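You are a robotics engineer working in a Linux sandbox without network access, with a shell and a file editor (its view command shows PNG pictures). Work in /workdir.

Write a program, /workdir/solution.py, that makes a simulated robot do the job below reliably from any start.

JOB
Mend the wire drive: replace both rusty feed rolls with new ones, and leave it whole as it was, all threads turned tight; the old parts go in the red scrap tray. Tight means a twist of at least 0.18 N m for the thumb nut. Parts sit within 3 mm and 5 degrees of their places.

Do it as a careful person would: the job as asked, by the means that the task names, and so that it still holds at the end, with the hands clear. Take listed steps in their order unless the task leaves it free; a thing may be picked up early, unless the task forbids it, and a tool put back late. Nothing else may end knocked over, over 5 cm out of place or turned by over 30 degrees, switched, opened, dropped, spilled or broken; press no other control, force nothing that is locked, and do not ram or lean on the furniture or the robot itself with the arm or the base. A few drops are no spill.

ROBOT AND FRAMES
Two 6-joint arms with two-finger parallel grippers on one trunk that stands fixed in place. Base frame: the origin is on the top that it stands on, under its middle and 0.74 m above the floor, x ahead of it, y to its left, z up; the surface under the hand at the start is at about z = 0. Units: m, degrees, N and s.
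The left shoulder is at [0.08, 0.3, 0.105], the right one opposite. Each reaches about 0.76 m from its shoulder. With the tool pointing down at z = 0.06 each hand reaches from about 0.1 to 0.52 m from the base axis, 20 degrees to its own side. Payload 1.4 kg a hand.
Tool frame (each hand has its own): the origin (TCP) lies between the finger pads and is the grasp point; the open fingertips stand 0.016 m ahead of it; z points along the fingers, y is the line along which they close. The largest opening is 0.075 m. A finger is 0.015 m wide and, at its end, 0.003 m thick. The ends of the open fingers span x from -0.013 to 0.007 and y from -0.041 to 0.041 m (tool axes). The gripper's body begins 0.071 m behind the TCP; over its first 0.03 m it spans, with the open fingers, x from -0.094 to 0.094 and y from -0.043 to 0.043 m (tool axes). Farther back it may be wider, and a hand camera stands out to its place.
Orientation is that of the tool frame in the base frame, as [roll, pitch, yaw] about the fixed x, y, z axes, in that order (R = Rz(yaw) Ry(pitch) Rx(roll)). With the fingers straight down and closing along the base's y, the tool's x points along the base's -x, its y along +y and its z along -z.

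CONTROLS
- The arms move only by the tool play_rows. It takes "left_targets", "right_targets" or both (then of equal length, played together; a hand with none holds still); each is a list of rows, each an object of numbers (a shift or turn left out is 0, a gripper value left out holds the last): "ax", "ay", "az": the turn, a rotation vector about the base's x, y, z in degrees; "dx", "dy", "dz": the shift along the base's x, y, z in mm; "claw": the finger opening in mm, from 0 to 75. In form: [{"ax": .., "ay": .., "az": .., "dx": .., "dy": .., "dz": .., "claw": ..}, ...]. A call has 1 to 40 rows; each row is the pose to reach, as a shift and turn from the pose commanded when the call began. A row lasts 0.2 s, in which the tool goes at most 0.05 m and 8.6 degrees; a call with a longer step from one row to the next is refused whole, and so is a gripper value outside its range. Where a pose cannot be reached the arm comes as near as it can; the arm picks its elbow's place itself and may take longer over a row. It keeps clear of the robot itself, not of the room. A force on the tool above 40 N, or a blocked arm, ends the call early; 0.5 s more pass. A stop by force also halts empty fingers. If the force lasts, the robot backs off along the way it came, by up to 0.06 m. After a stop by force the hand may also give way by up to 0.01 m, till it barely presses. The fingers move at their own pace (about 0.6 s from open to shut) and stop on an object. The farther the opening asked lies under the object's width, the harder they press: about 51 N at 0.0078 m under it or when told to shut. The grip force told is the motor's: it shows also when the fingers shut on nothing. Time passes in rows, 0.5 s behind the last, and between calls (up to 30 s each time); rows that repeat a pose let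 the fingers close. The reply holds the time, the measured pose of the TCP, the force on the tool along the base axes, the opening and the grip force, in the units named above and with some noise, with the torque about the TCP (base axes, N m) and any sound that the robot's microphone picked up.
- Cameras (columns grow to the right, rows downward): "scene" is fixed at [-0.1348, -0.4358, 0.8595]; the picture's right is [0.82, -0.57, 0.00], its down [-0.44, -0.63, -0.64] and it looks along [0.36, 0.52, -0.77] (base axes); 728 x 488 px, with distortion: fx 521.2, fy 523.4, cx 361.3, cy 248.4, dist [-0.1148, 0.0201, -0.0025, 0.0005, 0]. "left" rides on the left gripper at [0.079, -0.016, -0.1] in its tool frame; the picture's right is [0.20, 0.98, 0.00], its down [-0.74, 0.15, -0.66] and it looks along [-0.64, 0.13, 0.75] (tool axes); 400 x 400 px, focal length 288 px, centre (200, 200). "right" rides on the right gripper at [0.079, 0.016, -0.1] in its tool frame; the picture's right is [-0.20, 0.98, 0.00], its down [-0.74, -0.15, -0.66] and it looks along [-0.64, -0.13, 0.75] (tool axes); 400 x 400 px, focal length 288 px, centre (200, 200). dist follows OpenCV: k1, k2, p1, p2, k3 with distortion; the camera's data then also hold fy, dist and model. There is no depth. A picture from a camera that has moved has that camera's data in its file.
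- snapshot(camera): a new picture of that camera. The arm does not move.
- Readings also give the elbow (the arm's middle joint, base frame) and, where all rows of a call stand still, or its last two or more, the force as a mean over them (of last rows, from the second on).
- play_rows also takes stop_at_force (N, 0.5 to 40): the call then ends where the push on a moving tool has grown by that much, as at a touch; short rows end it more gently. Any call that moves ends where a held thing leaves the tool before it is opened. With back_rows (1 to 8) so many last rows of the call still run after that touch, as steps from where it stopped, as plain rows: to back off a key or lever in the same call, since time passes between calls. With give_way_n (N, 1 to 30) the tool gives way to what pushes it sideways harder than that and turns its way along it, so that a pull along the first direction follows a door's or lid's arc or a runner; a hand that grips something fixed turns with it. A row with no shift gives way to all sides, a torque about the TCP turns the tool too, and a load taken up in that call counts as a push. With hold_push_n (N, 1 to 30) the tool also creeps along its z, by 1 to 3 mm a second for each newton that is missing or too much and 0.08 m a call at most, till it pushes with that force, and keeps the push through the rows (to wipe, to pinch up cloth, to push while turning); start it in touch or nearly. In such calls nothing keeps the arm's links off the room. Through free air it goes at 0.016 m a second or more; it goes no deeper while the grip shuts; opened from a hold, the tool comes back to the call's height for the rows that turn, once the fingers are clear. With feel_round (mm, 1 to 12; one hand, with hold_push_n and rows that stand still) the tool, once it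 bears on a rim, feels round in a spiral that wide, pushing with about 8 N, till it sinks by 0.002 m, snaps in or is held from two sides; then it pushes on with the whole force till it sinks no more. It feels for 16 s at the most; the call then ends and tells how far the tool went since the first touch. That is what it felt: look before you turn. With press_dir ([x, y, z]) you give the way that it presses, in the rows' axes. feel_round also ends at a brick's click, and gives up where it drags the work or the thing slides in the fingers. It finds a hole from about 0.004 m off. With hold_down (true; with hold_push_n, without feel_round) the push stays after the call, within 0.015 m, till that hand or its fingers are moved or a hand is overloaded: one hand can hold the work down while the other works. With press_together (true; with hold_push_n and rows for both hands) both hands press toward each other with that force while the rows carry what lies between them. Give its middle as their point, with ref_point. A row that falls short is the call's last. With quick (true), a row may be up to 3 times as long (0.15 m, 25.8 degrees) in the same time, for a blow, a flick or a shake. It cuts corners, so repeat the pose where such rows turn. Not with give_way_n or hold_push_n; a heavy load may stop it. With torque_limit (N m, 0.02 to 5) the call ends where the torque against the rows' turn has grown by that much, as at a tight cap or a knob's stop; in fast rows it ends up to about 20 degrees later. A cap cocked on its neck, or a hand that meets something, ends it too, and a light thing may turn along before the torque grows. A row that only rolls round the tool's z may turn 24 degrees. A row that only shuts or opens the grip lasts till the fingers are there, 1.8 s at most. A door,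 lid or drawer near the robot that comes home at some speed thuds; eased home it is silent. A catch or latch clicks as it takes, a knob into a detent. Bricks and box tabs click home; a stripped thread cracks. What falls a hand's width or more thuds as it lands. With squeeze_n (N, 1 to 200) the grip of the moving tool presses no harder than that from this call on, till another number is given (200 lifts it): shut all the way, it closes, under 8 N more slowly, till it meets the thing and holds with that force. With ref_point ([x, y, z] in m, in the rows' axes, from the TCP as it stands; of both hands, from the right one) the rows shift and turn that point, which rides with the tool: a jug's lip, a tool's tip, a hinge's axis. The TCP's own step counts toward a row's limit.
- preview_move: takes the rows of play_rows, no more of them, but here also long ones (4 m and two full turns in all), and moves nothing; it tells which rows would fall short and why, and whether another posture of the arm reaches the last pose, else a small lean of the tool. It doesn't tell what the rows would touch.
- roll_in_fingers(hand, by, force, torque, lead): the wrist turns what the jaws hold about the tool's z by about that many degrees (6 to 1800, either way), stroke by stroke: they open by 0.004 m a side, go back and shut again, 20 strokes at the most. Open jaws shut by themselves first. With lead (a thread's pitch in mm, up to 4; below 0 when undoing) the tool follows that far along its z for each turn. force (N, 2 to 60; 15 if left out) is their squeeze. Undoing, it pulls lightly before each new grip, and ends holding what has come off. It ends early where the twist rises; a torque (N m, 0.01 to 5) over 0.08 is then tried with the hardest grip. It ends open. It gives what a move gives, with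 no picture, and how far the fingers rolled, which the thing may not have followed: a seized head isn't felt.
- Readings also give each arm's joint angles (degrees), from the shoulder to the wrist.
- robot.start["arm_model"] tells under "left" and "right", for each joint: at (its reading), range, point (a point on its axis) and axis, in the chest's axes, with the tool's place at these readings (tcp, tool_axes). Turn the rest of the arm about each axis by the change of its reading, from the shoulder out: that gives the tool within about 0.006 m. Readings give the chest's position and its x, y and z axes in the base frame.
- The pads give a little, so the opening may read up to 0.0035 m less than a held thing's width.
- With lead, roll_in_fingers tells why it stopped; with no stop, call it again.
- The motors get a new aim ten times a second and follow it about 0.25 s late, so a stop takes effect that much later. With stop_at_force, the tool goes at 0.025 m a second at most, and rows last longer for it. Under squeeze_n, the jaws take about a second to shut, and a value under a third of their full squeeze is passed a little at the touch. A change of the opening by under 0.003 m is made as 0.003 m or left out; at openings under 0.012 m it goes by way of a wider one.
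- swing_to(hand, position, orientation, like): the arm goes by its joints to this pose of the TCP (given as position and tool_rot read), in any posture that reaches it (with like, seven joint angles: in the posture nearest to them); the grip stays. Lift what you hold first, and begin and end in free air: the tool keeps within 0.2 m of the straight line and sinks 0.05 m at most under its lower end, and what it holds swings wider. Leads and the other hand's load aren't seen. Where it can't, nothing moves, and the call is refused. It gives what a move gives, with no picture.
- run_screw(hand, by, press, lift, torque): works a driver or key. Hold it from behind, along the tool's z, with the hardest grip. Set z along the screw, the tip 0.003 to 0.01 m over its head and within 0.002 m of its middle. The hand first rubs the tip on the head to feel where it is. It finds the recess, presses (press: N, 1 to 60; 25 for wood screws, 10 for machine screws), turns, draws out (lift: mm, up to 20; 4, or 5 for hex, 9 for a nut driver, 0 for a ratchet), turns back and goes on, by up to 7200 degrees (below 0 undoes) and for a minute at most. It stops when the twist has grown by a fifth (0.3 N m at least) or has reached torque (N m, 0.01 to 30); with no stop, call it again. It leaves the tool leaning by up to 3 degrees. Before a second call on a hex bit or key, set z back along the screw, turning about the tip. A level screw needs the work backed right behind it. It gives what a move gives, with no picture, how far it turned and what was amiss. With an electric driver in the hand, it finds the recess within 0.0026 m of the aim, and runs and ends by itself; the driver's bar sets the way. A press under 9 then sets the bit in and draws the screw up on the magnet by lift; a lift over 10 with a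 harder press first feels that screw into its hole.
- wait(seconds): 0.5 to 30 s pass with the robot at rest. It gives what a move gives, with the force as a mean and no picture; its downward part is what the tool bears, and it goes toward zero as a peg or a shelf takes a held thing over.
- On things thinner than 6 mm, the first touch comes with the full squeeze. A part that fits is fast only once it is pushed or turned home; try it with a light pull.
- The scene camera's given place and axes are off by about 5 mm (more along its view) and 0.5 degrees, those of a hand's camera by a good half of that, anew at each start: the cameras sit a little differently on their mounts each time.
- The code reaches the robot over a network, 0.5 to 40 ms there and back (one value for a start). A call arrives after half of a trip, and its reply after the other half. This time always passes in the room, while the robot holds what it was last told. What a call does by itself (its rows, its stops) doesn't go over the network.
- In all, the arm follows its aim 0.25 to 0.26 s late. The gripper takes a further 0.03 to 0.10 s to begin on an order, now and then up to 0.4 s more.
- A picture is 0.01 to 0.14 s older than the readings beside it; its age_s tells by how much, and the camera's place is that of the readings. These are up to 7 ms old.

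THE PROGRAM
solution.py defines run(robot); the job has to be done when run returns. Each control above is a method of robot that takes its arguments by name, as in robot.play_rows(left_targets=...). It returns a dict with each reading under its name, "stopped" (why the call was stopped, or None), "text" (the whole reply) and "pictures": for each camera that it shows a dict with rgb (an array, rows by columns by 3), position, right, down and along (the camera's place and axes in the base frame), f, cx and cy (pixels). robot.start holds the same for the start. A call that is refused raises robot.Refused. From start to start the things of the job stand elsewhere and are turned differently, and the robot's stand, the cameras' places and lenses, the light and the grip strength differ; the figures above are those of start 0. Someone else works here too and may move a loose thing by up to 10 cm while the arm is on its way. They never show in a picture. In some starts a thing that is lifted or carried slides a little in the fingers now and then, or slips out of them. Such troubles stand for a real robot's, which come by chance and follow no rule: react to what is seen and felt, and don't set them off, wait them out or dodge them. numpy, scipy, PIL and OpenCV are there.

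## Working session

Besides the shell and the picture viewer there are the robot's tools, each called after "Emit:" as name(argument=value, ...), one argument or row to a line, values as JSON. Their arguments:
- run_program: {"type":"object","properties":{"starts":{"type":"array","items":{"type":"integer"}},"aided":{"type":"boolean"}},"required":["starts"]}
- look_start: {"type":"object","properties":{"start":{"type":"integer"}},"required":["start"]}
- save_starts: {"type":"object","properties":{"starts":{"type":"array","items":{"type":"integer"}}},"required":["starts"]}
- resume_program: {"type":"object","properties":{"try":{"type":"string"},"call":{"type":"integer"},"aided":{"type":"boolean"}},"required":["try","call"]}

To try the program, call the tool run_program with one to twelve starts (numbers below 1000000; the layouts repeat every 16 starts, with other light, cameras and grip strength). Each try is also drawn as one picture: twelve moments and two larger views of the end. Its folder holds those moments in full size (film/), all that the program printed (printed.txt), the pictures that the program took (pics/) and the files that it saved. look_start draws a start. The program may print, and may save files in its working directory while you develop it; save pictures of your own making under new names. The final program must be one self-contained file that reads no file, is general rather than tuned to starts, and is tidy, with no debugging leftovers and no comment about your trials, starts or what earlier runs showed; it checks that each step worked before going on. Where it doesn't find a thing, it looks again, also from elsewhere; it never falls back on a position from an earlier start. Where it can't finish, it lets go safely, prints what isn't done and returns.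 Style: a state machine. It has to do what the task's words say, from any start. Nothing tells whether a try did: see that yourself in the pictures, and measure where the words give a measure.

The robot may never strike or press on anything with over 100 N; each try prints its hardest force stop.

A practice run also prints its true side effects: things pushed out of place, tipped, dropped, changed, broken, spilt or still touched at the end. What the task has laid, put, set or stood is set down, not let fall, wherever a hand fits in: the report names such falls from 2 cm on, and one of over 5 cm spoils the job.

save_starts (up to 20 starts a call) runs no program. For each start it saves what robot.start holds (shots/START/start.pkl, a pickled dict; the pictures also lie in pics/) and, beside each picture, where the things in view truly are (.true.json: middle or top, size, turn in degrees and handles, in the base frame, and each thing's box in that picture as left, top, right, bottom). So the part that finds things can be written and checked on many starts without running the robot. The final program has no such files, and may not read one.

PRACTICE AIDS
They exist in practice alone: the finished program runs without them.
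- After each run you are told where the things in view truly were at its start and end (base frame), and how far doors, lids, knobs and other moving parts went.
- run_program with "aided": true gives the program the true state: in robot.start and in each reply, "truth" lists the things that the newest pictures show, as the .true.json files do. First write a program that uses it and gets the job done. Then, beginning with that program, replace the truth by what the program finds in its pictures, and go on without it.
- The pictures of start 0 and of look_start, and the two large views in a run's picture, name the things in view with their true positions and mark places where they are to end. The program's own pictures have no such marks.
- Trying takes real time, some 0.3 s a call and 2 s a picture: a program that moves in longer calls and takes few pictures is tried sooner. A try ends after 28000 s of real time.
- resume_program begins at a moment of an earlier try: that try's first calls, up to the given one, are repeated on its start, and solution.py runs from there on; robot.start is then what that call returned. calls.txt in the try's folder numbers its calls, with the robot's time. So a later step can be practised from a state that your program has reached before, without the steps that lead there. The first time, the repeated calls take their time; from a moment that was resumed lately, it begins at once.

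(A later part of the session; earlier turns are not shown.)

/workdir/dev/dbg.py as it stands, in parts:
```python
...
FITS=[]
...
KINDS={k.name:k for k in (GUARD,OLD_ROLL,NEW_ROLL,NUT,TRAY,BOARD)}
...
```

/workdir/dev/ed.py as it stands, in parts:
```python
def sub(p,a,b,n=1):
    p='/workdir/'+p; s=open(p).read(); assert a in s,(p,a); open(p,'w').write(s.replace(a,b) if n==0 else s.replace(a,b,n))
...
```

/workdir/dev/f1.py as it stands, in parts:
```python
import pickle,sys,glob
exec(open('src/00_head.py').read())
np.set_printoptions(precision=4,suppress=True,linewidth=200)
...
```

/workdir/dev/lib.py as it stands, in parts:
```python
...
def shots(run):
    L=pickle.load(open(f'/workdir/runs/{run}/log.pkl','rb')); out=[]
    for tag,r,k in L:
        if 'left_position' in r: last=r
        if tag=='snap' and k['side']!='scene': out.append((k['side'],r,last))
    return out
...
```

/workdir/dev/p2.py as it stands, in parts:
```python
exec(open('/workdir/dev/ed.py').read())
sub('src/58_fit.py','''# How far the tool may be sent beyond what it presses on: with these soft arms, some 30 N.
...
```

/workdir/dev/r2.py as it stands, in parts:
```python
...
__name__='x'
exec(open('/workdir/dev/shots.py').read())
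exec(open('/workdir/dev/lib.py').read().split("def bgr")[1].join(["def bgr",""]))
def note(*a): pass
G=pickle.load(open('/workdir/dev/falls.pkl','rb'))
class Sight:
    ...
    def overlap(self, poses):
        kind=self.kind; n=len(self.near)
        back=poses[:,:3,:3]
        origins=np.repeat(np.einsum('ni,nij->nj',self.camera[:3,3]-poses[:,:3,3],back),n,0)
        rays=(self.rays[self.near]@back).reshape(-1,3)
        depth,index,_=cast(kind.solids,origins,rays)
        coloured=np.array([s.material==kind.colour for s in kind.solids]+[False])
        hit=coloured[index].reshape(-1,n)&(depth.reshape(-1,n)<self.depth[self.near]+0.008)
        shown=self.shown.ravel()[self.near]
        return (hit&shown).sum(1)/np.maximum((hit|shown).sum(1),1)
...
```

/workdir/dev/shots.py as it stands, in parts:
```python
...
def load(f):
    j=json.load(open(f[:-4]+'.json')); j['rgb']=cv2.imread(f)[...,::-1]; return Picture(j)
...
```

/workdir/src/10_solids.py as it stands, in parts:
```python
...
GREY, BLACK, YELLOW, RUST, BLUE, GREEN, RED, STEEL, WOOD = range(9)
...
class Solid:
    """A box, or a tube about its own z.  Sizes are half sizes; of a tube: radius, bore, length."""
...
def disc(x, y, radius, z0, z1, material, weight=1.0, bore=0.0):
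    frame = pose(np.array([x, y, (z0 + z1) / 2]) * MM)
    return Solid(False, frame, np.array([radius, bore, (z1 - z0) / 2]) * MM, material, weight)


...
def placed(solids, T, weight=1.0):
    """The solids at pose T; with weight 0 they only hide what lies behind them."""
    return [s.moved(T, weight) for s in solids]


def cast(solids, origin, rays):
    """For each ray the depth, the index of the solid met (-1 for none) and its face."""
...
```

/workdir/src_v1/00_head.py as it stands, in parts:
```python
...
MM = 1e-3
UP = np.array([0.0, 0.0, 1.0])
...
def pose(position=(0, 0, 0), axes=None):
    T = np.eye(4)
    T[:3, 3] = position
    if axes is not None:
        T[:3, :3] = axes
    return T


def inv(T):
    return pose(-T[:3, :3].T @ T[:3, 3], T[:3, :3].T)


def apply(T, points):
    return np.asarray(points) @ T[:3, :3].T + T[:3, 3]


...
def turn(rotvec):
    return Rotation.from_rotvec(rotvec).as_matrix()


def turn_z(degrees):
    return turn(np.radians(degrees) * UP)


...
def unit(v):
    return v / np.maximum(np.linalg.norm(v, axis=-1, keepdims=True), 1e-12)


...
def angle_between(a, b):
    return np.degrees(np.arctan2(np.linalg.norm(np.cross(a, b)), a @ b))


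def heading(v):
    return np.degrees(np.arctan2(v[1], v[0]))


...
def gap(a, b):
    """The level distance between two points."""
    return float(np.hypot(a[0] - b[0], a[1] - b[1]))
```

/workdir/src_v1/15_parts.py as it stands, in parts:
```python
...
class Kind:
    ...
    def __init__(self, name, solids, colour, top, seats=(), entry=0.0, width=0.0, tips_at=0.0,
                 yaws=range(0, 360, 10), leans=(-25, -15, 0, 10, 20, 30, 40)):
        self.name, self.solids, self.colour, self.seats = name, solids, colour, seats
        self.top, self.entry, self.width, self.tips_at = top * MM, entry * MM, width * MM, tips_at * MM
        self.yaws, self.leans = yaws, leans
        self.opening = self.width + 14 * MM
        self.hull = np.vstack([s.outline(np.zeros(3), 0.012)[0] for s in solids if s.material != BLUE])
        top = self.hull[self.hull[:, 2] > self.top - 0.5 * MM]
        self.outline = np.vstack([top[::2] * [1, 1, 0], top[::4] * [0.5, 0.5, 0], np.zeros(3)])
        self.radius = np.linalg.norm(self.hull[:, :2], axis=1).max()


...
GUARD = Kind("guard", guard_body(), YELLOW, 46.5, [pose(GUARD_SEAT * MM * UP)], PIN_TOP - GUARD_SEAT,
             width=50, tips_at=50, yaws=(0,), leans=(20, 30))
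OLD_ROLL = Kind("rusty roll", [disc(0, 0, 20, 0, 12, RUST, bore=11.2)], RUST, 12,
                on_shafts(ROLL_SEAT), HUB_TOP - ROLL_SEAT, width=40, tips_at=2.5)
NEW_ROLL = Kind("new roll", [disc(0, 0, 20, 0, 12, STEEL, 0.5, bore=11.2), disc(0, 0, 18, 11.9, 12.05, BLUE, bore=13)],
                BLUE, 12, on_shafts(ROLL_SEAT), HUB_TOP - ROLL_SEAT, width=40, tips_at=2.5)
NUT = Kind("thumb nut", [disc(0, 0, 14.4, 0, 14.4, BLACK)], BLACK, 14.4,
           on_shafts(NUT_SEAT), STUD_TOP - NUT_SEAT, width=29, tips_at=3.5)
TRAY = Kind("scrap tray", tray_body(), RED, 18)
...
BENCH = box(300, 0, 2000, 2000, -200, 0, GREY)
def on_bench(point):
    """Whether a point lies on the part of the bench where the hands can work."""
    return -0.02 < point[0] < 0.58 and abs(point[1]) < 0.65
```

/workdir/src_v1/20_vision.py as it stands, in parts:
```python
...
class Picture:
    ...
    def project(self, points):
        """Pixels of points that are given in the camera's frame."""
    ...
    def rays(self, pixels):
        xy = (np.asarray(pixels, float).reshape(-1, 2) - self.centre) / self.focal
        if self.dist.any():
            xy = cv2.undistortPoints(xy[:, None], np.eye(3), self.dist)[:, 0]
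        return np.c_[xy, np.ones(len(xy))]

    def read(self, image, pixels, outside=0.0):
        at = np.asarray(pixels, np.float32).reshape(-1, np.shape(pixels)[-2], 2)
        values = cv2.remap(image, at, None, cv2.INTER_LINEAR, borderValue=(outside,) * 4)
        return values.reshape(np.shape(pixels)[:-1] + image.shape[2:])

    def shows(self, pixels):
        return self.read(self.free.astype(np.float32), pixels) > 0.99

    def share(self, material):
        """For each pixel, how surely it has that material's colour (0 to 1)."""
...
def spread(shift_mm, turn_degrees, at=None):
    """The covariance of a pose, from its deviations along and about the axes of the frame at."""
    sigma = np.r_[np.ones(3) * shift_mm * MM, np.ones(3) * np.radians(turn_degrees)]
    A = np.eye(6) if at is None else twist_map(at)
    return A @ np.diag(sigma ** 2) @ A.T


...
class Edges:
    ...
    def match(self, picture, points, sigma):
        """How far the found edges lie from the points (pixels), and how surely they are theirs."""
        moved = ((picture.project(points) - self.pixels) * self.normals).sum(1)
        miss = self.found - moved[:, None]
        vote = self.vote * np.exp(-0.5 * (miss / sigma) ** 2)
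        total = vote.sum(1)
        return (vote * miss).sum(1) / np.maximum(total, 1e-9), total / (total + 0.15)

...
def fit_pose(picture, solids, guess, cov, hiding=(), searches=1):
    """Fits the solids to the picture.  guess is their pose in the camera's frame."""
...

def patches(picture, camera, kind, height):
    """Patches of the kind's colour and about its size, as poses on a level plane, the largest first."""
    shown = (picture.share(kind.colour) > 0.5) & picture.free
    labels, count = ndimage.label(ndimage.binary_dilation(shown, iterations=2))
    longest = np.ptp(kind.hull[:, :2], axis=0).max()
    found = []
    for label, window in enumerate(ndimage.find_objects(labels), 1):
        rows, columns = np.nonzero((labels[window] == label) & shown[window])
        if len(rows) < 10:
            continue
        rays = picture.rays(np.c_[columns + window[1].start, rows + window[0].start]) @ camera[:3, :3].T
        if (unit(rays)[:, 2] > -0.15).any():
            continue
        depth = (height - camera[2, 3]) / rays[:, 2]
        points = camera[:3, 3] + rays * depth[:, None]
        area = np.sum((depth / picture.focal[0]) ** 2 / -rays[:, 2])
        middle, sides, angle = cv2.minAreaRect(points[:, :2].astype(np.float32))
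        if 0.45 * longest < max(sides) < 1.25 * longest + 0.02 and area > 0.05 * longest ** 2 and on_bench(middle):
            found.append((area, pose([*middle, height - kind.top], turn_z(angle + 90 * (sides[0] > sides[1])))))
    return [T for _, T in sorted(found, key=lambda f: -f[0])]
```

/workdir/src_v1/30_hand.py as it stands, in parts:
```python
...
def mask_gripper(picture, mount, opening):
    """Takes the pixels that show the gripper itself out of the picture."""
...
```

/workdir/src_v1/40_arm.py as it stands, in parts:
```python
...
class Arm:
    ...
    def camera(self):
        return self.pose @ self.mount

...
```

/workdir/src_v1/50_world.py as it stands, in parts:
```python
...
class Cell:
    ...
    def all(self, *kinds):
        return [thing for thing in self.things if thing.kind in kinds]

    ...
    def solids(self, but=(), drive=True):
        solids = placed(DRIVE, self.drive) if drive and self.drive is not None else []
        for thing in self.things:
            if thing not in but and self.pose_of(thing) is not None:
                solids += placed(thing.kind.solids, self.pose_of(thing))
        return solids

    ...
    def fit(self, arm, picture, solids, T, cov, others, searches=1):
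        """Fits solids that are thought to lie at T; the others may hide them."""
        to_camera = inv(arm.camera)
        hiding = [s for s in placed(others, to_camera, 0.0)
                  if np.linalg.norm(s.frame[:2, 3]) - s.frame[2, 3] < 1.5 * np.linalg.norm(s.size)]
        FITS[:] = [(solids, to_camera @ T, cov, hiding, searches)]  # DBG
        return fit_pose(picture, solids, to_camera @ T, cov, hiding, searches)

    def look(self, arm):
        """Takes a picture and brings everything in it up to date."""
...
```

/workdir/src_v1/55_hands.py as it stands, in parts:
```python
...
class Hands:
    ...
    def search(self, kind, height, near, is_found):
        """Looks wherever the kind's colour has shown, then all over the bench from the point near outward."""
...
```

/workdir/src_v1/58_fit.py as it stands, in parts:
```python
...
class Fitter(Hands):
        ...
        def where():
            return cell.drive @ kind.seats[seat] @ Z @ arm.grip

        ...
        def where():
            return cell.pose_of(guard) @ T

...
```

View /workdir/dev/m.png

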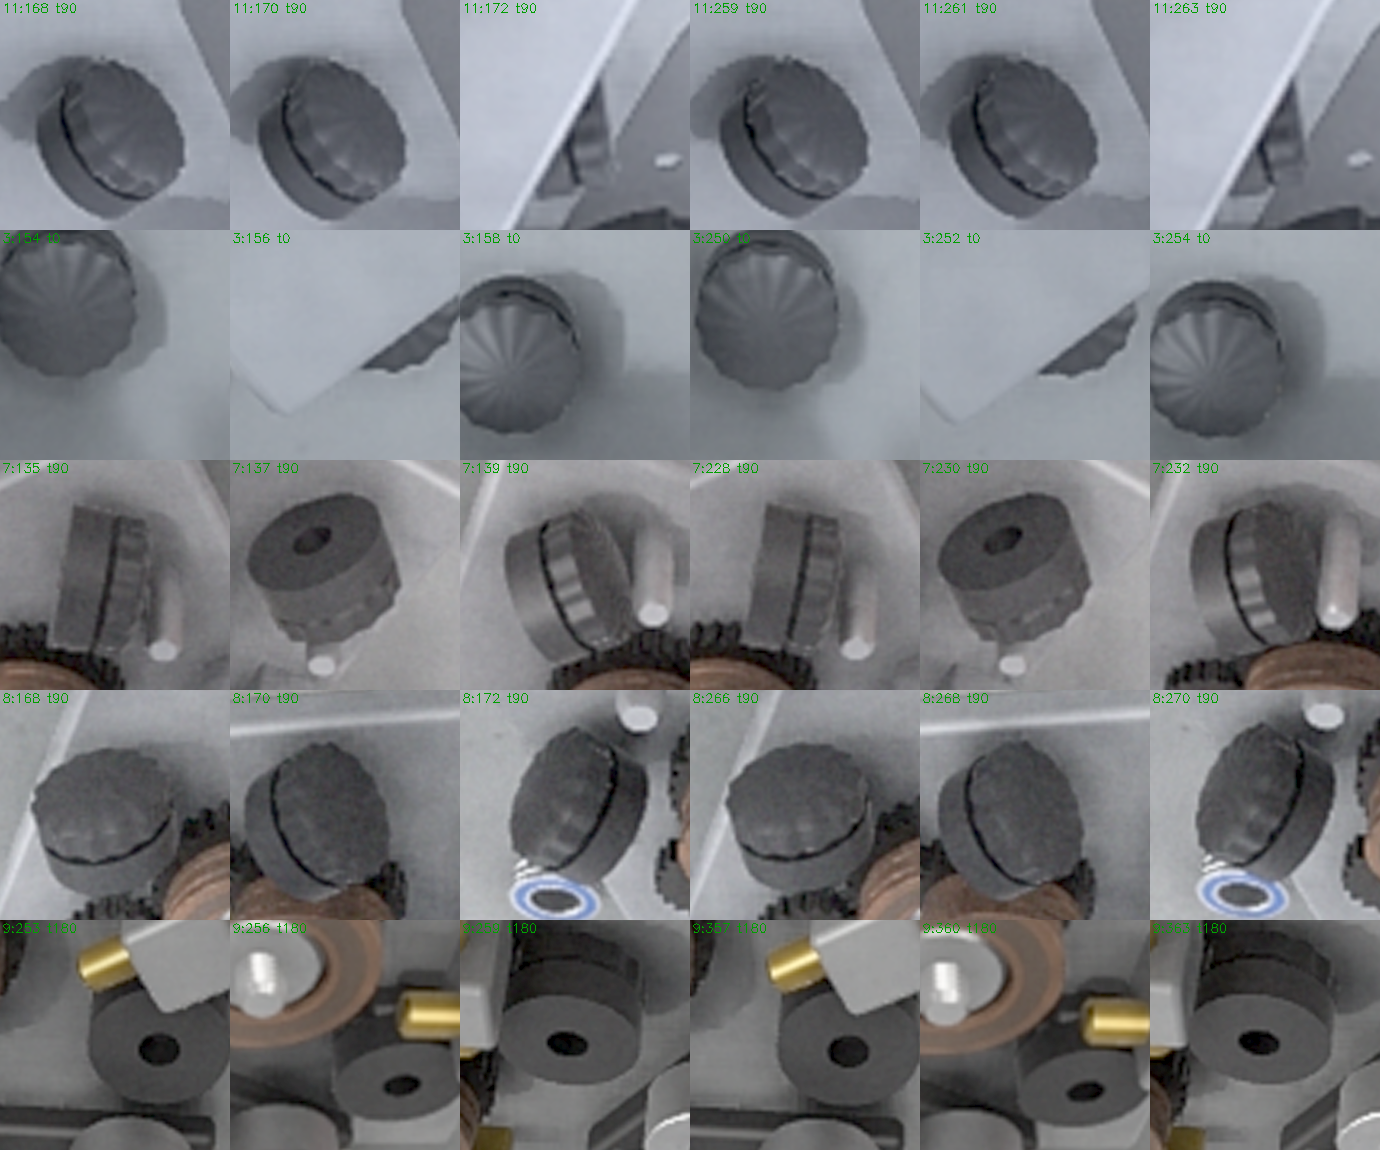

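```bash
cd /workdir && cat > src/25_fallen.py <<'EOF'
# ---------------------------------------------------------------------------
# Things that have fallen, and may lie any way up
# ---------------------------------------------------------------------------

class Sight:
    """The pixels of a picture that have a kind's colour and belong to none of the known solids."""

    def __init__(self, picture, camera, kind, known):
        self.picture, self.camera, self.kind, self.known = picture, camera, kind, known
        pixels = np.stack(np.meshgrid(*(np.arange(0, n, 2) for n in picture.size)), -1)
        self.rays = unit(picture.rays(pixels)) @ camera[:3, :3].T
        self.depth, index, _ = cast(known + [BENCH], camera[:3, 3], self.rays)
        alike = np.isin(index, [i for i, s in enumerate(known) if s.material == kind.colour])
        self.counts = picture.free[::2, ::2] & ~ndimage.binary_dilation(alike.reshape(pixels.shape[:2]))
        self.shown = (picture.share(kind.colour)[::2, ::2] > 0.5) & self.counts

    def blobs(self):
        """The middles of the nearby patches that are about as large as the thing."""
        kind = self.kind
        whole = ndimage.binary_opening(ndimage.binary_closing(self.shown, iterations=2))
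        labels, count = ndimage.label(ndimage.binary_dilation(whole))
        for label in range(1, count + 1):
            on = ((labels == label) & self.shown).ravel()
            ray = unit(self.rays[on].sum(0))
            if ray[2] < -0.3:
                depth = np.percentile(self.depth[on], 30) + kind.top / 2 / ray[2]
                area = on.sum() * (2 * depth / self.picture.focal[0] / kind.radius) ** 2
                if depth < 0.45 and kind.patch[0] < area < kind.patch[1]:
                    yield self.camera[:3, 3] + depth * ray

    def overlap(self, poses, point):
        """For each pose near the point: the areas of the meet and of the union of its outline and the patch."""
        kind, eye = self.kind, self.camera[:3, 3]
        aside = np.linalg.norm(np.cross(self.rays, point - eye), axis=1)
        near = np.flatnonzero(self.counts.ravel() & (aside < 1.3 * kind.radius + 0.012))
        near = np.random.default_rng(0).permutation(near)[:600]
        origins = np.einsum("ni,nij->nj", eye - poses[:, :3, 3], poses[:, :3, :3])
        depth, index, _ = cast(kind.solids, np.repeat(origins, len(near), 0),
                               (self.rays[near] @ poses[:, :3, :3]).reshape(-1, 3))
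        coloured = np.array([s.material == kind.colour for s in kind.solids] + [False])[index]
        drawn = np.where(coloured, depth, np.inf).reshape(len(poses), -1) < self.depth[near] + 8 * MM
        shown = self.shown.ravel()[near]
        return np.array([(drawn & shown).sum(1), (drawn | shown).sum(1) + 1])

    def nut_marks(self, T):
        """How plainly the groove round a nut at T and the hole under it show (below 0 if they are not there)."""
        picture, eye = self.picture, self.camera[:3, 3]
        radial = turn(np.outer(np.radians(range(0, 360, 10)), UP))[:, 0]
        bright, total = picture.look[..., 0].copy(), 0.0
        for mark, normal, besides in ((14.2 * radial + 8.3 * UP, radial, (3 * UP, -3 * UP)),
                                      (1.0 * radial, -UP, (6 * radial, 9 * radial))):
            points = apply(T, mark * MM)
            facing = (unit(eye - points) * (normal @ T[:3, :3].T)).sum(1)
            pixels = [picture.project(apply(inv(self.camera) @ T, (mark + d) * MM)) for d in (0, *besides)]
            seen = (facing > 0.2) & picture.shows(pixels[0]) & (cast(self.known, eye, points - eye)[0] > 0.97)
            darker = (np.minimum(*(picture.read(bright, p) for p in pixels[1:]))
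                      - picture.read(cv2.erode(bright, np.ones((2, 2))), pixels[0] + 0.5))
            total += np.mean(seen * (np.clip(darker / 0.25, 0, 1) - 0.4))
        return total


def match_outlines(sights, kind, point):
    """The pose near a point whose outline best matches the patches of all sights, by a random search."""
    random = np.random.default_rng(0)
    size = 0.005 + 0.1 * kind.radius

    def poses(middles, axes):
        T = np.tile(np.eye(4), (len(middles), 1, 1))
        T[:, :3, :3], T[:, :3, 3] = axes, middles - axes @ kind.middle
        return T

    def score(middles, axes):
        meet, union = sum(sight.overlap(poses(middles, axes), point) for sight in sights)
        return meet / union

    middles, axes = point + random.normal(0, size, (600, 3)), Rotation.random(600, 0).as_matrix()
    best = np.argsort(-score(middles, axes))
    for step, kept in zip(np.geomspace(1, 0.1, 16), [24] * 6 + [12] * 4 + [6] * 6):
        moves = random.normal(0, step, (240, 6)) * random.random((240, 1))
        moves[:kept] = 0
        parents = np.resize(best[:kept], 240)
        middles, axes = middles[parents] + size * moves[:, :3], turn(0.5 * moves[:, 3:]) @ axes[parents]
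        scores = score(middles, axes)
        best = scores.reshape(-1, kept).argmax(0) * kept + np.arange(kept)
        best = best[np.argsort(-scores[best])]
    return poses(middles, axes)[best[0]]


def recognise(sights, kind, point):
    """The pose of a thing near a point, or None if the sights don't show one there."""
    matched = match_outlines(sights, kind, point)
    point = apply(matched, kind.middle)
    flip = pose(kind.middle) @ pose(axes=turn([np.pi, 0, 0])) @ pose(-kind.middle)
    guesses = [matched]
    if kind is NUT:
        attitudes = [(0, 0)] + [(90, yaw) for yaw in range(0, 180, 15)] + [(45, yaw) for yaw in range(0, 360, 45)]
        guesses = [pose(point, turn_z(yaw) @ turn([0, np.radians(tilt), 0])) @ pose(-kind.middle)
                   for tilt, yaw in attitudes]
    options = []
    for guess in guesses:
        cov = spread(5, 3 if kind is NUT else 6, pose(kind.middle))
        fits = [fit_among(s.picture, s.camera, kind.solids, guess, cov, s.known) for s in sights]
        poses = [s.camera @ fit.T for s, fit in zip(sights, fits)]
        meet, union = sum(s.overlap(T[None], point) for s, T in zip(sights, poses))[:, 0]
        edges = sum(fit.count for fit in fits) / sum(fit.count / (fit.agreement + 1e-6) + 1e-6 for fit in fits)
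        T = poses[int(np.argmax([fit.count for fit in fits]))]
        for turned in (np.eye(4), flip) if kind is not GUARD else (np.eye(4),):
            if kind is NUT:
                marks = np.mean([s.nut_marks(T @ turned) for s, T in zip(sights, poses)])
                bonus = 1.5 * marks - 0.1 * (0.3 < abs(guess[2, 2]) < 0.9)
            else:
                bonus = 0.01 * (T @ turned)[2, 2]
            options.append((meet / union + edges + bonus, T @ turned, meet / union, edges, bonus))
    options.sort(key=lambda option: -option[0])
    note("recognise", kind.name, " | ".join("%.2f=%.2f+%.2f+%.2f t%.0f h%.0f" % (o[0], *o[2:], tilt_of(o[1]), heading(o[1][:3, 2])) for o in options[:3]), apply(options[0][1], kind.middle) / MM)  # DBG
    return options[0][1] if options[0][0] > 1.15 else None


EOF
python3 - <<'EOF'
exec(open('/workdir/dev/ed.py').read())
sub('src/00_head.py','''def heading(v):''','''def tilt_of(T):
    return angle_between(T[:3, 2], UP)


def heading(v):''')
sub('src/20_vision.py','''def patches(picture''','''def fit_among(picture, camera, solids, T, cov, others, searches=1):
    """Fits solids that are thought to lie at T in the base frame; the others may hide them."""
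    hiding = [s for s in placed(others, inv(camera), 0.0)
              if np.linalg.norm(s.frame[:2, 3]) - s.frame[2, 3] < 1.5 * np.linalg.norm(s.size)]
    FITS[:] = [(solids, inv(camera) @ T, cov, hiding, searches)]  # DBG
    return fit_pose(picture, solids, inv(camera) @ T, cov, hiding, searches)


def patches(picture''')
sub('src/15_parts.py','''        self.radius = np''','''        self.middle = np.array([0, 0, self.hull[:, 2].max() / 2])
        self.patch = patch
        self.radius = np''')
sub('src/15_parts.py','''leans=(-25, -15, 0, 10, 20, 30, 40)):''','''leans=(-25, -15, 0, 10, 20, 30, 40), patch=(0.25, 6)):''')
sub('src/15_parts.py','''width=29, tips_at=3.5)''','''width=29, tips_at=3.5, patch=(1.5, 9))''')
sub('src/15_parts.py','''yaws=(0,), leans=(20, 30))''','''yaws=(0,), leans=(20, 30), patch=(0.15, 3))''')
sub('src/15_parts.py','''disc(0, 0, 18, 11.9, 12.05, BLUE, bore=13)],
''','''disc(0, 0, 18, -0.05, 12.05, BLUE, bore=13)],
''')
EOF
cat > dev/r3.py <<'EOF'
import sys
B=sys.argv[1:]; sys.argv=sys.argv[:1]
__name__='x'
exec(open('/workdir/dev/shots.py').read())
G=pickle.load(open('/workdir/dev/falls.pkl','rb'))
def sights(name,views):
    out=[]
    for v in views:
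        pic=load(v['f']); mask_gripper(pic,v['mount'],v['width'])
        out.append(Sight(pic,v['camera'],KINDS[name],[Solid(*s) for s in v['known']]))
    return out
done=set()
for d,name,views in G:
    if name not in [b.replace('_',' ') for b in B]: continue
    t=views[0]['truth']; c=np.array(t[0]); kind=KINDS[name]
    if 'all' not in B and (d,tuple(c)) in done: continue
    done.add((d,tuple(c)))
    t0=time.time(); ss=sights(name,views)
    bl=[p for s in ss for p in s.blobs()]
    print(d[-7:],views[0]['n'],name,t,'seen in',[int(any(np.linalg.norm(p-c)<0.02+0.3*kind.radius for p in s.blobs())) for s in ss],len(bl))
    if 'false' in B:
        fs=[]
        for p in bl:
            if np.linalg.norm(p-c)>0.04 and on_bench(p) and all(gap(p,q)>0.03 for q in fs) and sum(s.picture.shows(s.picture.project(apply(inv(s.camera),p[None])))[0] for s in ss)>1: fs.append(p); print('   false',(apply(inv(views[0]['drive']),p)*1e3).astype(int),end=' '); recognise(ss,kind,p)
        continue
    point=min(bl,key=lambda p:np.linalg.norm(p-c))
    T=recognise(ss,kind,point)
EOF
time python3 dev/r3.py thumb_nut all
```

```text
start10 135 thumb nut ([0.304, -0.067, 0.116], 0, -95.0) seen in [1, 1, 1] 5
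recognise thumb nut 1.45=0.70+0.71+0.04 t3 h-89 | 1.30=0.68+0.63+-0.00 t90 h32 | 1.24=0.66+0.52+0.05 t89 h18 [316.6 -66.2 114.4]
start10 232 thumb nut ([0.304, -0.067, 0.116], 0, -95.0) seen in [1, 1, 1] 7
recognise thumb nut 1.46=0.74+0.71+0.01 t3 h-92 | 1.33=0.70+0.64+-0.00 t92 h-26 | 1.27=0.69+0.59+-0.01 t93 h32 [316.5 -66.3 114.4]
start11 168 thumb nut ([0.116, 0.225, 0.014], 90, -60.0) seen in [1, 1, 0] 5
recognise thumb nut 1.70=0.76+0.73+0.21 t90 h-151 | 1.62=0.74+0.71+0.17 t89 h-161 | 1.54=0.67+0.49+0.38 t90 h135 [117.7 225.8  19. ]
start11 259 thumb nut ([0.116, 0.225, 0.014], 90, -60.0) seen in [1, 1, 0] 6
recognise thumb nut 1.63=0.72+0.72+0.19 t90 h-150 | 1.57=0.72+0.72+0.14 t89 h-160 | 1.52=0.72+0.73+0.07 t135 h137 [119.5 227.2  17.3]
start12 139 thumb nut ([0.304, -0.067, 0.116], 0, -97.0) seen in [1, 1, 1] 3
recognise thumb nut 1.51=0.77+0.67+0.07 t3 h-144 | 1.29=0.75+0.50+0.04 t89 h18 | 1.25=0.75+0.55+-0.06 t89 h33 [315.  -68.8 113.9]
start12 226 thumb nut ([0.304, -0.067, 0.116], 0, -97.0) seen in [1, 1, 1] 4
recognise thumb nut 1.42=0.72+0.64+0.06 t3 h-136 | 1.32=0.70+0.48+0.14 t89 h18 | 1.27=0.70+0.55+0.01 t92 h32 [314.9 -68.  113.5]
_start3 154 thumb nut ([0.39, 0.112, 0.009], 0, -83.0) seen in [1, 0, 0] 3
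recognise thumb nut 1.29=0.53+0.76+0.00 t1 h154 | 1.08=0.55+0.73+-0.20 t44 h138 | 0.97=0.50+0.69+-0.22 t44 h-179 [374.  107.8   9.1]
_start3 250 thumb nut ([0.39, 0.112, 0.009], 0, -83.0) seen in [1, 0, 0] 3
recognise thumb nut 1.30=0.53+0.77+0.00 t1 h140 | 1.08=0.56+0.72+-0.19 t44 h138 | 0.97=0.53+0.65+-0.20 t46 h89 [378.  108.3   8.7]
_start4 139 thumb nut ([0.254, 0.083, 0.116], 0, -101.0) seen in [1, 1, 1] 7
recognise thumb nut 1.54=0.77+0.61+0.16 t1 h92 | 1.10=0.75+0.54+-0.20 t88 h119 | 1.08=0.71+0.50+-0.13 t87 h76 [257.1  78.8 114.4]
_start7 135 thumb nut ([0.273, 0.17, 0.092], 90, 139.0) seen in [1, 1, 1] 3
recognise thumb nut 1.87=0.72+0.76+0.38 t92 h48 | 1.83=0.71+0.68+0.45 t91 h53 | 1.54=0.72+0.76+0.05 t88 h-132 [274.6 166.3  90.1]
_start7 228 thumb nut ([0.273, 0.17, 0.092], 90, 139.0) seen in [1, 1, 1] 9
recognise thumb nut 1.82=0.74+0.75+0.33 t92 h48 | 1.73=0.72+0.70+0.30 t91 h53 | 1.40=0.72+0.70+-0.02 t89 h-127 [274.9 166.1  89.7]
_start8 168 thumb nut ([0.163, 0.045, 0.092], 90, -147.0) seen in [1, 1, 1] 5
recognise thumb nut 1.90=0.81+0.75+0.34 t88 h120 | 1.76=0.82+0.74+0.20 t88 h126 | 1.40=0.77+0.71+-0.09 t88 h113 [163.5  40.2  91.6]
_start8 266 thumb nut ([0.163, 0.045, 0.092], 90, -147.0) seen in [1, 1, 1] 5
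recognise thumb nut 1.93=0.83+0.76+0.34 t88 h120 | 1.71=0.82+0.72+0.17 t87 h126 | 1.45=0.76+0.62+0.07 t91 h47 [163.4  41.   91.2]
_start9 253 thumb nut ([0.345, 0.017, 0.087], 180, 44.0) seen in [1, 1, 1] 4
recognise thumb nut 2.03=0.56+0.59+0.88 t179 h-21 | 1.04=0.56+0.59+-0.11 t1 h159 | 1.03=0.55+0.55+-0.07 t92 h-44 [350.   26.8  87.6]
_start9 357 thumb nut ([0.345, 0.017, 0.087], 180, 44.0) seen in [1, 1, 1] 3
recognise thumb nut 2.02=0.55+0.59+0.88 t179 h-41 | 1.02=0.55+0.59+-0.12 t1 h139 | 1.02=0.53+0.53+-0.04 t92 h-45 [350.3  26.5  87.3]
real	2m13.924s
user	2m27.736s
sys	0m3.083s
```

```bash
cd /workdir && (OMP_NUM_THREADS=1 OPENBLAS_NUM_THREADS=1 python3 dev/r3.py guard rusty_roll new_roll > /tmp/a.txt 2>&1 &  OMP_NUM_THREADS=1 OPENBLAS_NUM_THREADS=1 python3 dev/r3.py thumb_nut guard rusty_roll new_roll false all > /tmp/b.txt 2>&1; wait); cat /tmp/a.txt; grep false /tmp/b.txt | cut -c1-110
```

```text
_start0 44 guard ([0.232, 0.003, 0.129], 6, -93.0) seen in [1, 1, 1] 3
recognise guard 1.78=0.93+0.84+0.01 t6 h129 [231.6  10.6 127. ]
start10 46 guard ([0.439, -0.387, 0.025], 58, 157.0) seen in [1, 1, 1] 4
recognise guard 1.74=0.93+0.80+0.01 t57 h-113 [ 446.1 -385.9   23.6]
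start10 256 rusty roll ([0.299, -0.07, 0.103], 33, -87.0) seen in [1, 1, 1] 3
recognise rusty roll 1.48=0.87+0.59+0.01 t33 h-150 | 1.46=0.87+0.59+-0.01 t147 h30 [311.4 -69.8 103. ]
start11 283 rusty roll ([0.161, 0.139, 0.084], 0, -148.0) seen in [1, 1, 1] 3
recognise rusty roll 1.56=0.91+0.64+0.01 t4 h12 | 1.54=0.91+0.64+-0.01 t176 h-168 [160.9 138.6  84.9]
start11 333 new roll ([0.113, -0.107, 0.006], 0, 6.0) seen in [1, 1, 1] 3
recognise new roll 1.77=0.92+0.84+0.01 t1 h-20 | 1.75=0.92+0.84+-0.01 t179 h160 [ 113.7 -105.5    2.2]
start12 46 guard ([0.116, -0.013, 0.025], 58, -90.0) seen in [1, 1, 1] 3
recognise guard 1.75=0.96+0.78+0.01 t56 h180 [120.3 -17.7  26.5]
start12 254 rusty roll ([0.304, -0.067, 0.096], 0, -90.0) seen in [1, 1, 1] 3
recognise rusty roll 1.18=0.67+0.50+0.01 t2 h-2 | 1.16=0.67+0.50+-0.01 t178 h178 [315.  -67.2  93.5]
start14 64 guard ([0.162, 0.016, 0.029], 44, -108.0) seen in [1, 1, 1] 3
recognise guard 1.80=0.97+0.83+0.01 t44 h-18 [161.   14.1  32.5]
_start3 276 rusty roll ([0.343, 0.136, 0.006], 0, -90.0) seen in [1, 1, 1] 3
recognise rusty roll 1.54=0.87+0.66+0.01 t1 h-50 | 1.52=0.87+0.66+-0.01 t179 h130 [329.7 132.6   4.9]
_start7 251 rusty roll ([0.3, 0.136, 0.103], 32, -93.0) seen in [1, 1, 1] 3
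recognise rusty roll 1.50=0.86+0.63+0.01 t30 h145 | 1.48=0.86+0.63+-0.01 t150 h-35 [302.3 132.1 103.2]
_start7 283 new roll ([0.233, -0.021, 0.006], 0, 70.0) seen in [1, 1, 1] 3
recognise new roll 1.75=0.90+0.84+0.01 t3 h-22 | 1.73=0.90+0.84+-0.01 t177 h158 [235.5 -26.3   2. ]
_start8 288 rusty roll ([0.204, 0.033, 0.096], 0, -89.0) seen in [1, 1, 1] 3
recognise rusty roll 1.55=0.82+0.72+0.01 t0 h106 | 1.53=0.82+0.72+-0.01 t180 h-74 [205.5  30.4  96.1]
_start8 340 new roll ([0.087, -0.118, 0.006], 0, 172.0) seen in [1, 1, 1] 3
recognise new roll 1.67=0.82+0.84+0.01 t1 h-18 | 1.65=0.82+0.84+-0.01 t179 h162 [  89.1 -118.1    2.9]
_start9 384 rusty roll ([0.261, -0.108, 0.098], 90, -90.0) seen in [1, 1, 1] 3
recognise rusty roll 1.66=0.93+0.72+0.00 t89 h180 | 1.66=0.93+0.72+-0.00 t91 h-0 [265.3 -98.   97.7]
_start9 429 new roll ([0.36, -0.271, 0.006], 0, 118.0) seen in [1, 1, 1] 3
recognise new roll 1.79=0.94+0.83+0.01 t3 h-1 | 1.77=0.94+0.83+-0.01 t177 h179 [ 360.7 -263.     0.7]
   false [ 103 -270   29] recognise guard 1.75=0.94+0.80+0.01 t57 h-113 [ 446.1 -385.9   23.6]
   false [53 -7 85] recognise thumb nut 0.55=0.24+0.21+0.10 t135 h-45 | 0.54=0.14+0.39+0.01 t135 h179 | 0.54=0
   false [ 13 -33 111] recognise thumb nut 1.35=0.66+0.74+-0.05 t3 h-153 | 1.24=0.63+0.58+0.03 t92 h-44 | 1.20
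   false [11 62 98] recognise thumb nut 1.10=0.34+0.64+0.12 t91 h-2 | 1.06=0.41+0.46+0.19 t135 h44 | 1.02=0.36
   false [12 61 98] recognise thumb nut 1.05=0.25+0.42+0.38 t180 h-43 | 1.04=0.34+0.45+0.25 t92 h14 | 0.85=0.3
   false [166  27   9] recognise thumb nut 0.55=0.34+0.22+-0.01 t135 h-45 | 0.55=0.35+0.17+0.02 t180 h127 | 0.
   false [165  28   9] recognise thumb nut 0.86=0.40+0.30+0.16 t90 h-30 | 0.64=0.38+0.20+0.06 t90 h-15 | 0.62=
   false [195  30  10] recognise thumb nut 0.72=0.04+0.71+-0.03 t90 h150 | 0.72=0.04+0.71+-0.03 t90 h-30 | 0.6
   false [156  25   8] recognise thumb nut 0.83=0.26+0.60+-0.03 t90 h-30 | 0.76=0.26+0.60+-0.10 t90 h150 | 0.7
   false [ 19 -26 113] recognise thumb nut 1.86=0.77+0.67+0.42 t91 h-121 | 1.76=0.79+0.61+0.37 t91 h-62 | 1.76
   false [ 94 208  15] recognise thumb nut 0.53=0.43+0.16+-0.06 t91 h90 | 0.53=0.43+0.16+-0.07 t89 h-90 | 0.50
   false [25 84  9] recognise thumb nut 0.42=0.12+0.26+0.04 t90 h-0 | 0.30=0.13+0.25+-0.07 t91 h-14 | 0.29=0.1
   false [117  50  11] recognise thumb nut 0.60=0.35+0.29+-0.03 t90 h75 | 0.58=0.28+0.33+-0.03 t90 h-120 | 0.5
   false [-132    6   11] recognise thumb nut 0.90=0.45+0.15+0.30 t90 h-90 | 0.73=0.42+0.22+0.09 t90 h-150 | 0
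   false [-132    6   11] recognise thumb nut 0.98=0.40+0.28+0.29 t90 h-134 | 0.79=0.41+0.25+0.13 t90 h-120 | 
   false [ 14 -31 100] recognise rusty roll 1.55=0.84+0.70+0.01 t16 h140 | 1.53=0.84+0.70+-0.01 t164 h-40 [203
   false [   3 -185    7] recognise rusty roll 1.56=0.88+0.67+0.01 t12 h-26 | 1.54=0.88+0.67+-0.01 t168 h154 [
```

```bash
cd /workdir && grep -n "19 -26" -B3 /tmp/b.txt | cut -c1-220; python3 dev/pic.py 026_start7 3 460 228 230 232
```

```text
31-   false [156  25   8] recognise thumb nut 0.83=0.26+0.60+-0.03 t90 h-30 | 0.76=0.26+0.60+-0.10 t90 h150 | 0.76=0.26+0.57+-0.08 t1 h-38 [404.9  69.3  47.7]
32-_start7 135 thumb nut ([0.273, 0.17, 0.092], 90, 139.0) seen in [1, 1, 1] 3
33-_start7 228 thumb nut ([0.273, 0.17, 0.092], 90, 139.0) seen in [1, 1, 1] 9
34:   false [ 19 -26 113] recognise thumb nut 1.86=0.77+0.67+0.42 t91 h-121 | 1.76=0.79+0.61+0.37 t91 h-62 | 1.76=0.82+0.76+0.18 t1 h108 [308.4  60.9 112.1]
```

View /workdir/dev/m.png

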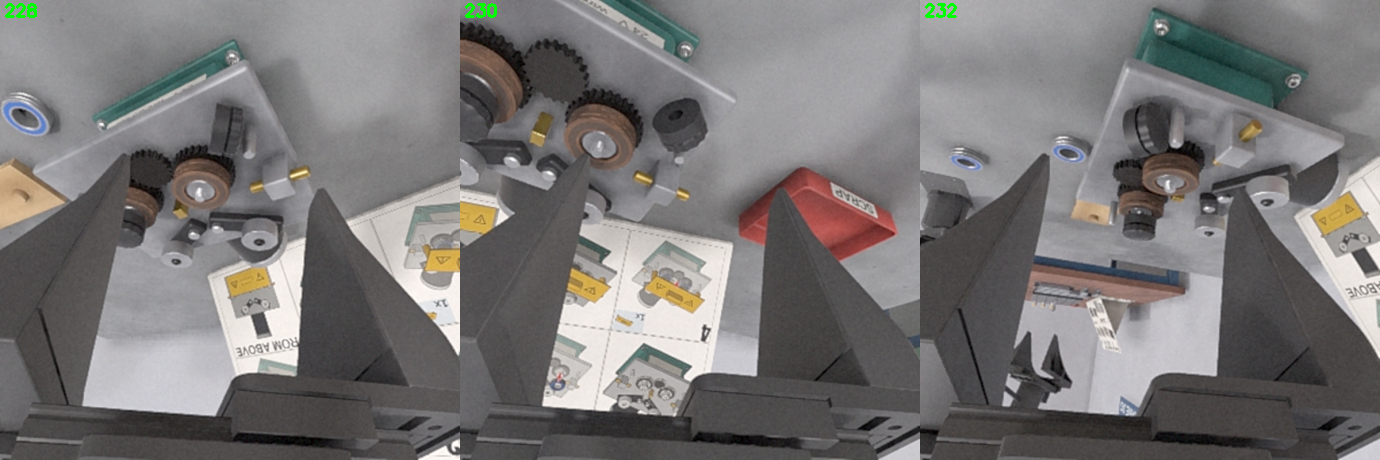

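```bash
cd /workdir && python3 - <<'EOF'
import re,glob,numpy as np,collections
R=collections.defaultdict(list)
for f in glob.glob('runs/02[2-5]_*/notes.txt'):
    for l in open(f):
        m=re.match(r'#\d+ locate (.*?) ([\d.]+) (\d+) at \[(.*?)\] tilt (\d+) err \[(.*?)\] t(\d+)',l)
        if m:
            e=np.array(m[6].split(),float); R[m[1],'near' if np.hypot(*e[:2])<22 else 'far'].append((float(m[2]),int(m[3]),f[5:16],l.split()[0]))
for k,v in sorted(R.items()):
    a=np.array([x[0] for x in v]); print(k,len(v),np.histogram(a,[0,.2,.3,.35,.4,.45,.5,.55,.6,.7,1])[0])
for k,v in R.items():
    if k[1]=='far': print(k,[x for x in v if 0.4<x[0]<0.6 and x[1]>10][:12])
EOF
```

```text
('guard', 'far') 321 [106  90  23  30  12  15   9   7  25   4]
('guard', 'near') 314 [ 24  38   5   3   7   3   3   4   9 218]
('new roll', 'far') 101 [35 32  3  7  2  0  1  1  0 20]
('new roll', 'near') 689 [ 27   9   0   3   6   1   8   5  10 620]
('peg board', 'far') 41 [19  6  1  1  1  0  2  1  0 10]
('peg board', 'near') 396 [  1   0   0   0   1   0   1   0   6 387]
('rusty roll', 'far') 2 [1 0 0 0 0 0 0 0 0 1]
('rusty roll', 'near') 632 [  0   0   0   1   2  11  25  44 218 331]
('scrap tray', 'far') 72 [15  2  2  1  6 13 16  7  7  3]
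('scrap tray', 'near') 371 [  0   0   1   0   0   3   2  23 128 214]
('thumb nut', 'far') 7 [5 0 0 0 0 0 0 0 0 2]
('thumb nut', 'near') 362 [  0   0   0   0   0   0   0   0   1 361]
('scrap tray', 'far') [(0.51, 56, '024_start41', '#24'), (0.47, 58, '023_start21', '#323'), (0.54, 60, '023_start17', '#24'), (0.45, 40, '023_start18', '#260'), (0.45, 33, '023_start18', '#272'), (0.43, 44, '023_start18', '#274'), (0.51, 32, '023_start18', '#278'), (0.52, 43, '023_start18', '#283'), (0.54, 56, '023_start18', '#286'), (0.47, 40, '023_start18', '#288'), (0.45, 34, '023_start18', '#300'), (0.55, 57, '023_start18', '#302')]
('new roll', 'far') [(0.42, 14, '025_start42', '#1204')]
('thumb nut', 'far') []
('guard', 'far') [(0.48, 46, '025_start43', '#722'), (0.53, 90, '025_start43', '#769'), (0.44, 41, '025_start43', '#939'), (0.45, 42, '025_start43', '#942'), (0.55, 92, '025_start43', '#955'), (0.53, 64, '025_start43', '#959'), (0.42, 43, '025_start43', '#1008'), (0.41, 36, '025_start43', '#1155'), (0.43, 44, '025_start43', '#1283'), (0.49, 47, '025_start43', '#1419'), (0.57, 92, '025_start43', '#1425'), (0.43, 45, '025_start43', '#1470')]
('rusty roll', 'far') []
('peg board', 'far') [(0.51, 22, '024_start45', '#267'), (0.5, 21, '024_start45', '#269'), (0.57, 23, '024_start45', '#275'), (0.44, 22, '025_start37', '#32')]
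```

```bash
cd /workdir && grep -H "locate scrap tray 0\.[6-9]" runs/02[2-5]_*/notes.txt | python3 -c "
import sys,re,numpy as np
for l in sys.stdin:
    m=re.search(r'err \[(.*?)\]',l)
    if m and np.hypot(*np.array(m[1].split(),float)[:2])>22: print(l.strip()[5:])
"; grep -n "scrap tray" runs/023_start18/notes.txt | cut -c1-120 | head -40
```

```text
023_start18/notes.txt:#36 locate scrap tray 0.72 66 at [323.5 343.5 -17.1] tilt 6 err [ 53.5  -6.5 -32.1] t0
023_start18/notes.txt:#306 locate scrap tray 0.63 46 at [306.8 340.6 -14.6] tilt 2 err [ 36.8  -9.4 -29.6] t0
023_start18/notes.txt:#311 locate scrap tray 0.60 57 at [306.4 340.9 -16.3] tilt 3 err [ 36.4  -9.1 -31.3] t0
023_start18/notes.txt:#334 locate scrap tray 0.65 48 at [305.  340.3 -13. ] tilt 3 err [ 35.   -9.7 -28. ] t0
023_start18/notes.txt:#340 locate scrap tray 0.63 59 at [305.8 341.2 -16.9] tilt 3 err [ 35.8  -8.8 -31.9] t0
023_start18/notes.txt:#422 locate scrap tray 0.63 48 at [305.3 339.7 -13. ] tilt 3 err [ 35.3 -10.3 -28. ] t0
023_start18/notes.txt:#430 locate scrap tray 0.64 61 at [306.3 341.8 -17.4] tilt 3 err [ 36.3  -8.2 -32.4] t0
024_start35/notes.txt:#24 locate scrap tray 0.79 98 at [346.1 291.6  12.1] tilt 1 err [-23.9  -8.4  -2.9] t0
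024_start38/notes.txt:#49 locate scrap tray 0.60 68 at [354.2 180.8  13.5] tilt 1 err [-15.8 -19.2  -1.5] t0
025_start35/notes.txt:#24 locate scrap tray 0.78 99 at [346.4 293.1  12.5] tilt 1 err [-23.6  -6.9  -2.5] t0
24:#31 search scrap tray [140.  40.  18.] 0 342
27:#33 search scrap tray [180. 160.  18.] 0 329
30:#36 locate scrap tray 0.72 66 at [323.5 343.5 -17.1] tilt 6 err [ 53.5  -6.5 -32.1] t0
135:#260 locate scrap tray 0.45 40 at [301.8 344.1 -11.9] tilt 1 err [ 31.8  -5.9 -26.9] t0
144:#272 locate scrap tray 0.45 33 at [303.9 350.  -17.1] tilt 1 err [ 33.9   0.  -32.1] t0
149:#274 locate scrap tray 0.43 44 at [306.7 346.9 -22.9] tilt 3 err [ 36.7  -3.1 -37.9] t0
151:#278 locate scrap tray 0.51 32 at [303.7 341.9  -9.1] tilt 2 err [ 33.7  -8.1 -24.1] t0
156:#283 locate scrap tray 0.52 43 at [305.3 344.8 -15.6] tilt 3 err [ 35.3  -5.2 -30.6] t0
160:#286 locate scrap tray 0.54 56 at [306.9 348.4 -32.4] tilt 3 err [ 36.9  -1.6 -47.4] t0
164:#288 locate scrap tray 0.47 40 at [302.7 347.3 -18.6] tilt 2 err [ 32.7  -2.7 -33.6] t0
173:#300 locate scrap tray 0.45 34 at [305.4 359.8 -29.5] tilt 3 err [ 35.4   9.8 -44.5] t0
178:#302 locate scrap tray 0.55 57 at [306.1 342.4 -23.7] tilt 2 err [ 36.1  -7.6 -38.7] t0
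180:#306 locate scrap tray 0.63 46 at [306.8 340.6 -14.6] tilt 2 err [ 36.8  -9.4 -29.6] t0
185:#311 locate scrap tray 0.60 57 at [306.4 340.9 -16.3] tilt 3 err [ 36.4  -9.1 -31.3] t0
189:#314 locate scrap tray 0.57 66 at [307.6 345.3 -32.5] tilt 2 err [ 37.6  -4.7 -47.5] t0
193:#316 locate scrap tray 0.48 40 at [301.8 345.1 -13.8] tilt 1 err [ 31.8  -4.9 -28.8] t0
202:#328 locate scrap tray 0.39 31 at [303.7 348.6 -15.2] tilt 1 err [ 33.7  -1.4 -30.2] t0
207:#330 locate scrap tray 0.55 58 at [307.  342.8 -23.7] tilt 2 err [ 37.   -7.2 -38.7] t0
209:#334 locate scrap tray 0.65 48 at [305.  340.3 -13. ] tilt 3 err [ 35.   -9.7 -28. ] t0
214:#340 locate scrap tray 0.63 59 at [305.8 341.2 -16.9] tilt 3 err [ 35.8  -8.8 -31.9] t0
218:#343 locate scrap tray 0.57 67 at [307.  344.3 -32.4] tilt 2 err [ 37.   -5.7 -47.4] t0
222:#345 locate scrap tray 0.49 41 at [302.1 344.1 -12.4] tilt 1 err [ 32.1  -5.9 -27.4] t0
231:#357 locate scrap tray 0.44 35 at [303.9 348.5 -16.2] tilt 1 err [ 33.9  -1.5 -31.2] t0
236:#359 locate scrap tray 0.46 45 at [304.7 346.8 -22.2] tilt 3 err [ 34.7  -3.2 -37.2] t0
238:#363 locate scrap tray 0.50 32 at [303.5 341.7  -8.7] tilt 2 err [ 33.5  -8.3 -23.7] t0
243:#369 locate scrap tray 0.52 43 at [304.9 344.5 -14.9] tilt 3 err [ 34.9  -5.5 -29.9] t0
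247:#372 locate scrap tray 0.54 57 at [306.4 349.9 -32.3] tilt 2 err [ 36.4  -0.1 -47.3] t0
251:#374 locate scrap tray 0.48 41 at [304.1 351.1 -23.9] tilt 3 err [ 34.1   1.1 -38.9] t0
260:#386 locate scrap tray 0.44 33 at [304.2 349.9 -17.2] tilt 1 err [ 34.2  -0.1 -32.2] t0
265:#388 locate scrap tray 0.45 45 at [304.9 345.6 -20.3] tilt 2 err [ 34.9  -4.4 -35.3] t0
267:#392 locate scrap tray 0.50 32 at [303.8 341.9  -9.3] tilt 2 err [ 33.8  -8.1 -24.3] t0
272:#399 locate scrap tray 0.53 44 at [305.1 344.4 -16. ] tilt 3 err [ 35.1  -5.6 -31. ] t0
276:#402 locate scrap tray 0.54 57 at [306.6 348.9 -32.7] tilt 3 err [ 36.6  -1.1 -47.7] t0
280:#404 locate scrap tray 0.46 40 at [302.1 343.5 -13.4] tilt 1 err [ 32.1  -6.5 -28.4] t0
289:#416 locate scrap tray 0.41 30 at [303.7 357.5 -23.3] tilt 2 err [ 33.7   7.5 -38.3] t0
294:#418 locate scrap tray 0.55 58 at [306.1 342.4 -23.5] tilt 3 err [ 36.1  -7.6 -38.5] t0
296:#422 locate scrap tray 0.63 48 at [305.3 339.7 -13. ] tilt 3 err [ 35.3 -10.3 -28. ] t0
301:#430 locate scrap tray 0.64 61 at [306.3 341.8 -17.4] tilt 3 err [ 36.3  -8.2 -32.4] t0
305:#433 locate scrap tray 0.56 66 at [307.3 345.3 -34.1] tilt 2 err [ 37.3  -4.7 -49.1] t0
309:#435 locate scrap tray 0.50 41 at [302.4 344.1 -12.9] tilt 1 err [ 32.4  -5.9 -27.9] t0
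```

```bash
cd /workdir && python3 - <<'EOF'
import re,glob,numpy as np,collections
R=collections.defaultdict(list)
for f in glob.glob('runs/02[4-5]_*/notes.txt'):
    for l in open(f):
        m=re.match(r'#\d+ locate (.*?) ([\d.]+) (\d+) at \[(.*?)\] tilt (\d+) err \[(.*?)\] t(\d+)',l)
        if m and float(m[2])>0.55 and int(m[3])>10 and int(m[7])<5:
            e=np.array(m[6].split(),float); R[m[1]].append((*e,int(m[5])))
for k,v in sorted(R.items()):
    v=np.array(v); print(k,len(v),'z',np.percentile(v[:,2],[0,1,5,50,95,99,100]).round(),'xy',np.percentile(np.hypot(v[:,0],v[:,1]),[50,95,99,100]).round(),'tilt',np.percentile(v[:,3],[50,95,99,100]))
EOF
python3 dev/pic.py 023_start18 3 460 36:scrap 306:scrap 340:scrap
```

```text
guard 198 z [-8. -8. -8. -1.  1.  2.  2.] xy [ 9. 16. 22. 26.] tilt [2. 2. 2. 2.]
new roll 519 z [-15.  -8.  -7.  -5.   1.   3.   4.] xy [ 9. 19. 22. 25.] tilt [ 0.  1.  1. 14.]
peg board 336 z [-14. -12.  -7.  -2.   4.   5.   8.] xy [ 7. 19. 24. 41.] tilt [1. 2. 2. 3.]
rusty roll 446 z [-14. -12.  -9.  -4.  -1.   3.   4.] xy [ 6. 18. 21. 21.] tilt [ 0.   15.   21.55 30.  ]
scrap tray 320 z [-18. -11.  -8.  -4.  -0.   0.   1.] xy [ 7. 16. 23. 25.] tilt [1. 3. 4. 6.]
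thumb nut 261 z [-6. -6. -5. -2.  1.  2.  9.] xy [ 8. 16. 22. 23.] tilt [ 0.   0.   9.4 16. ]
```

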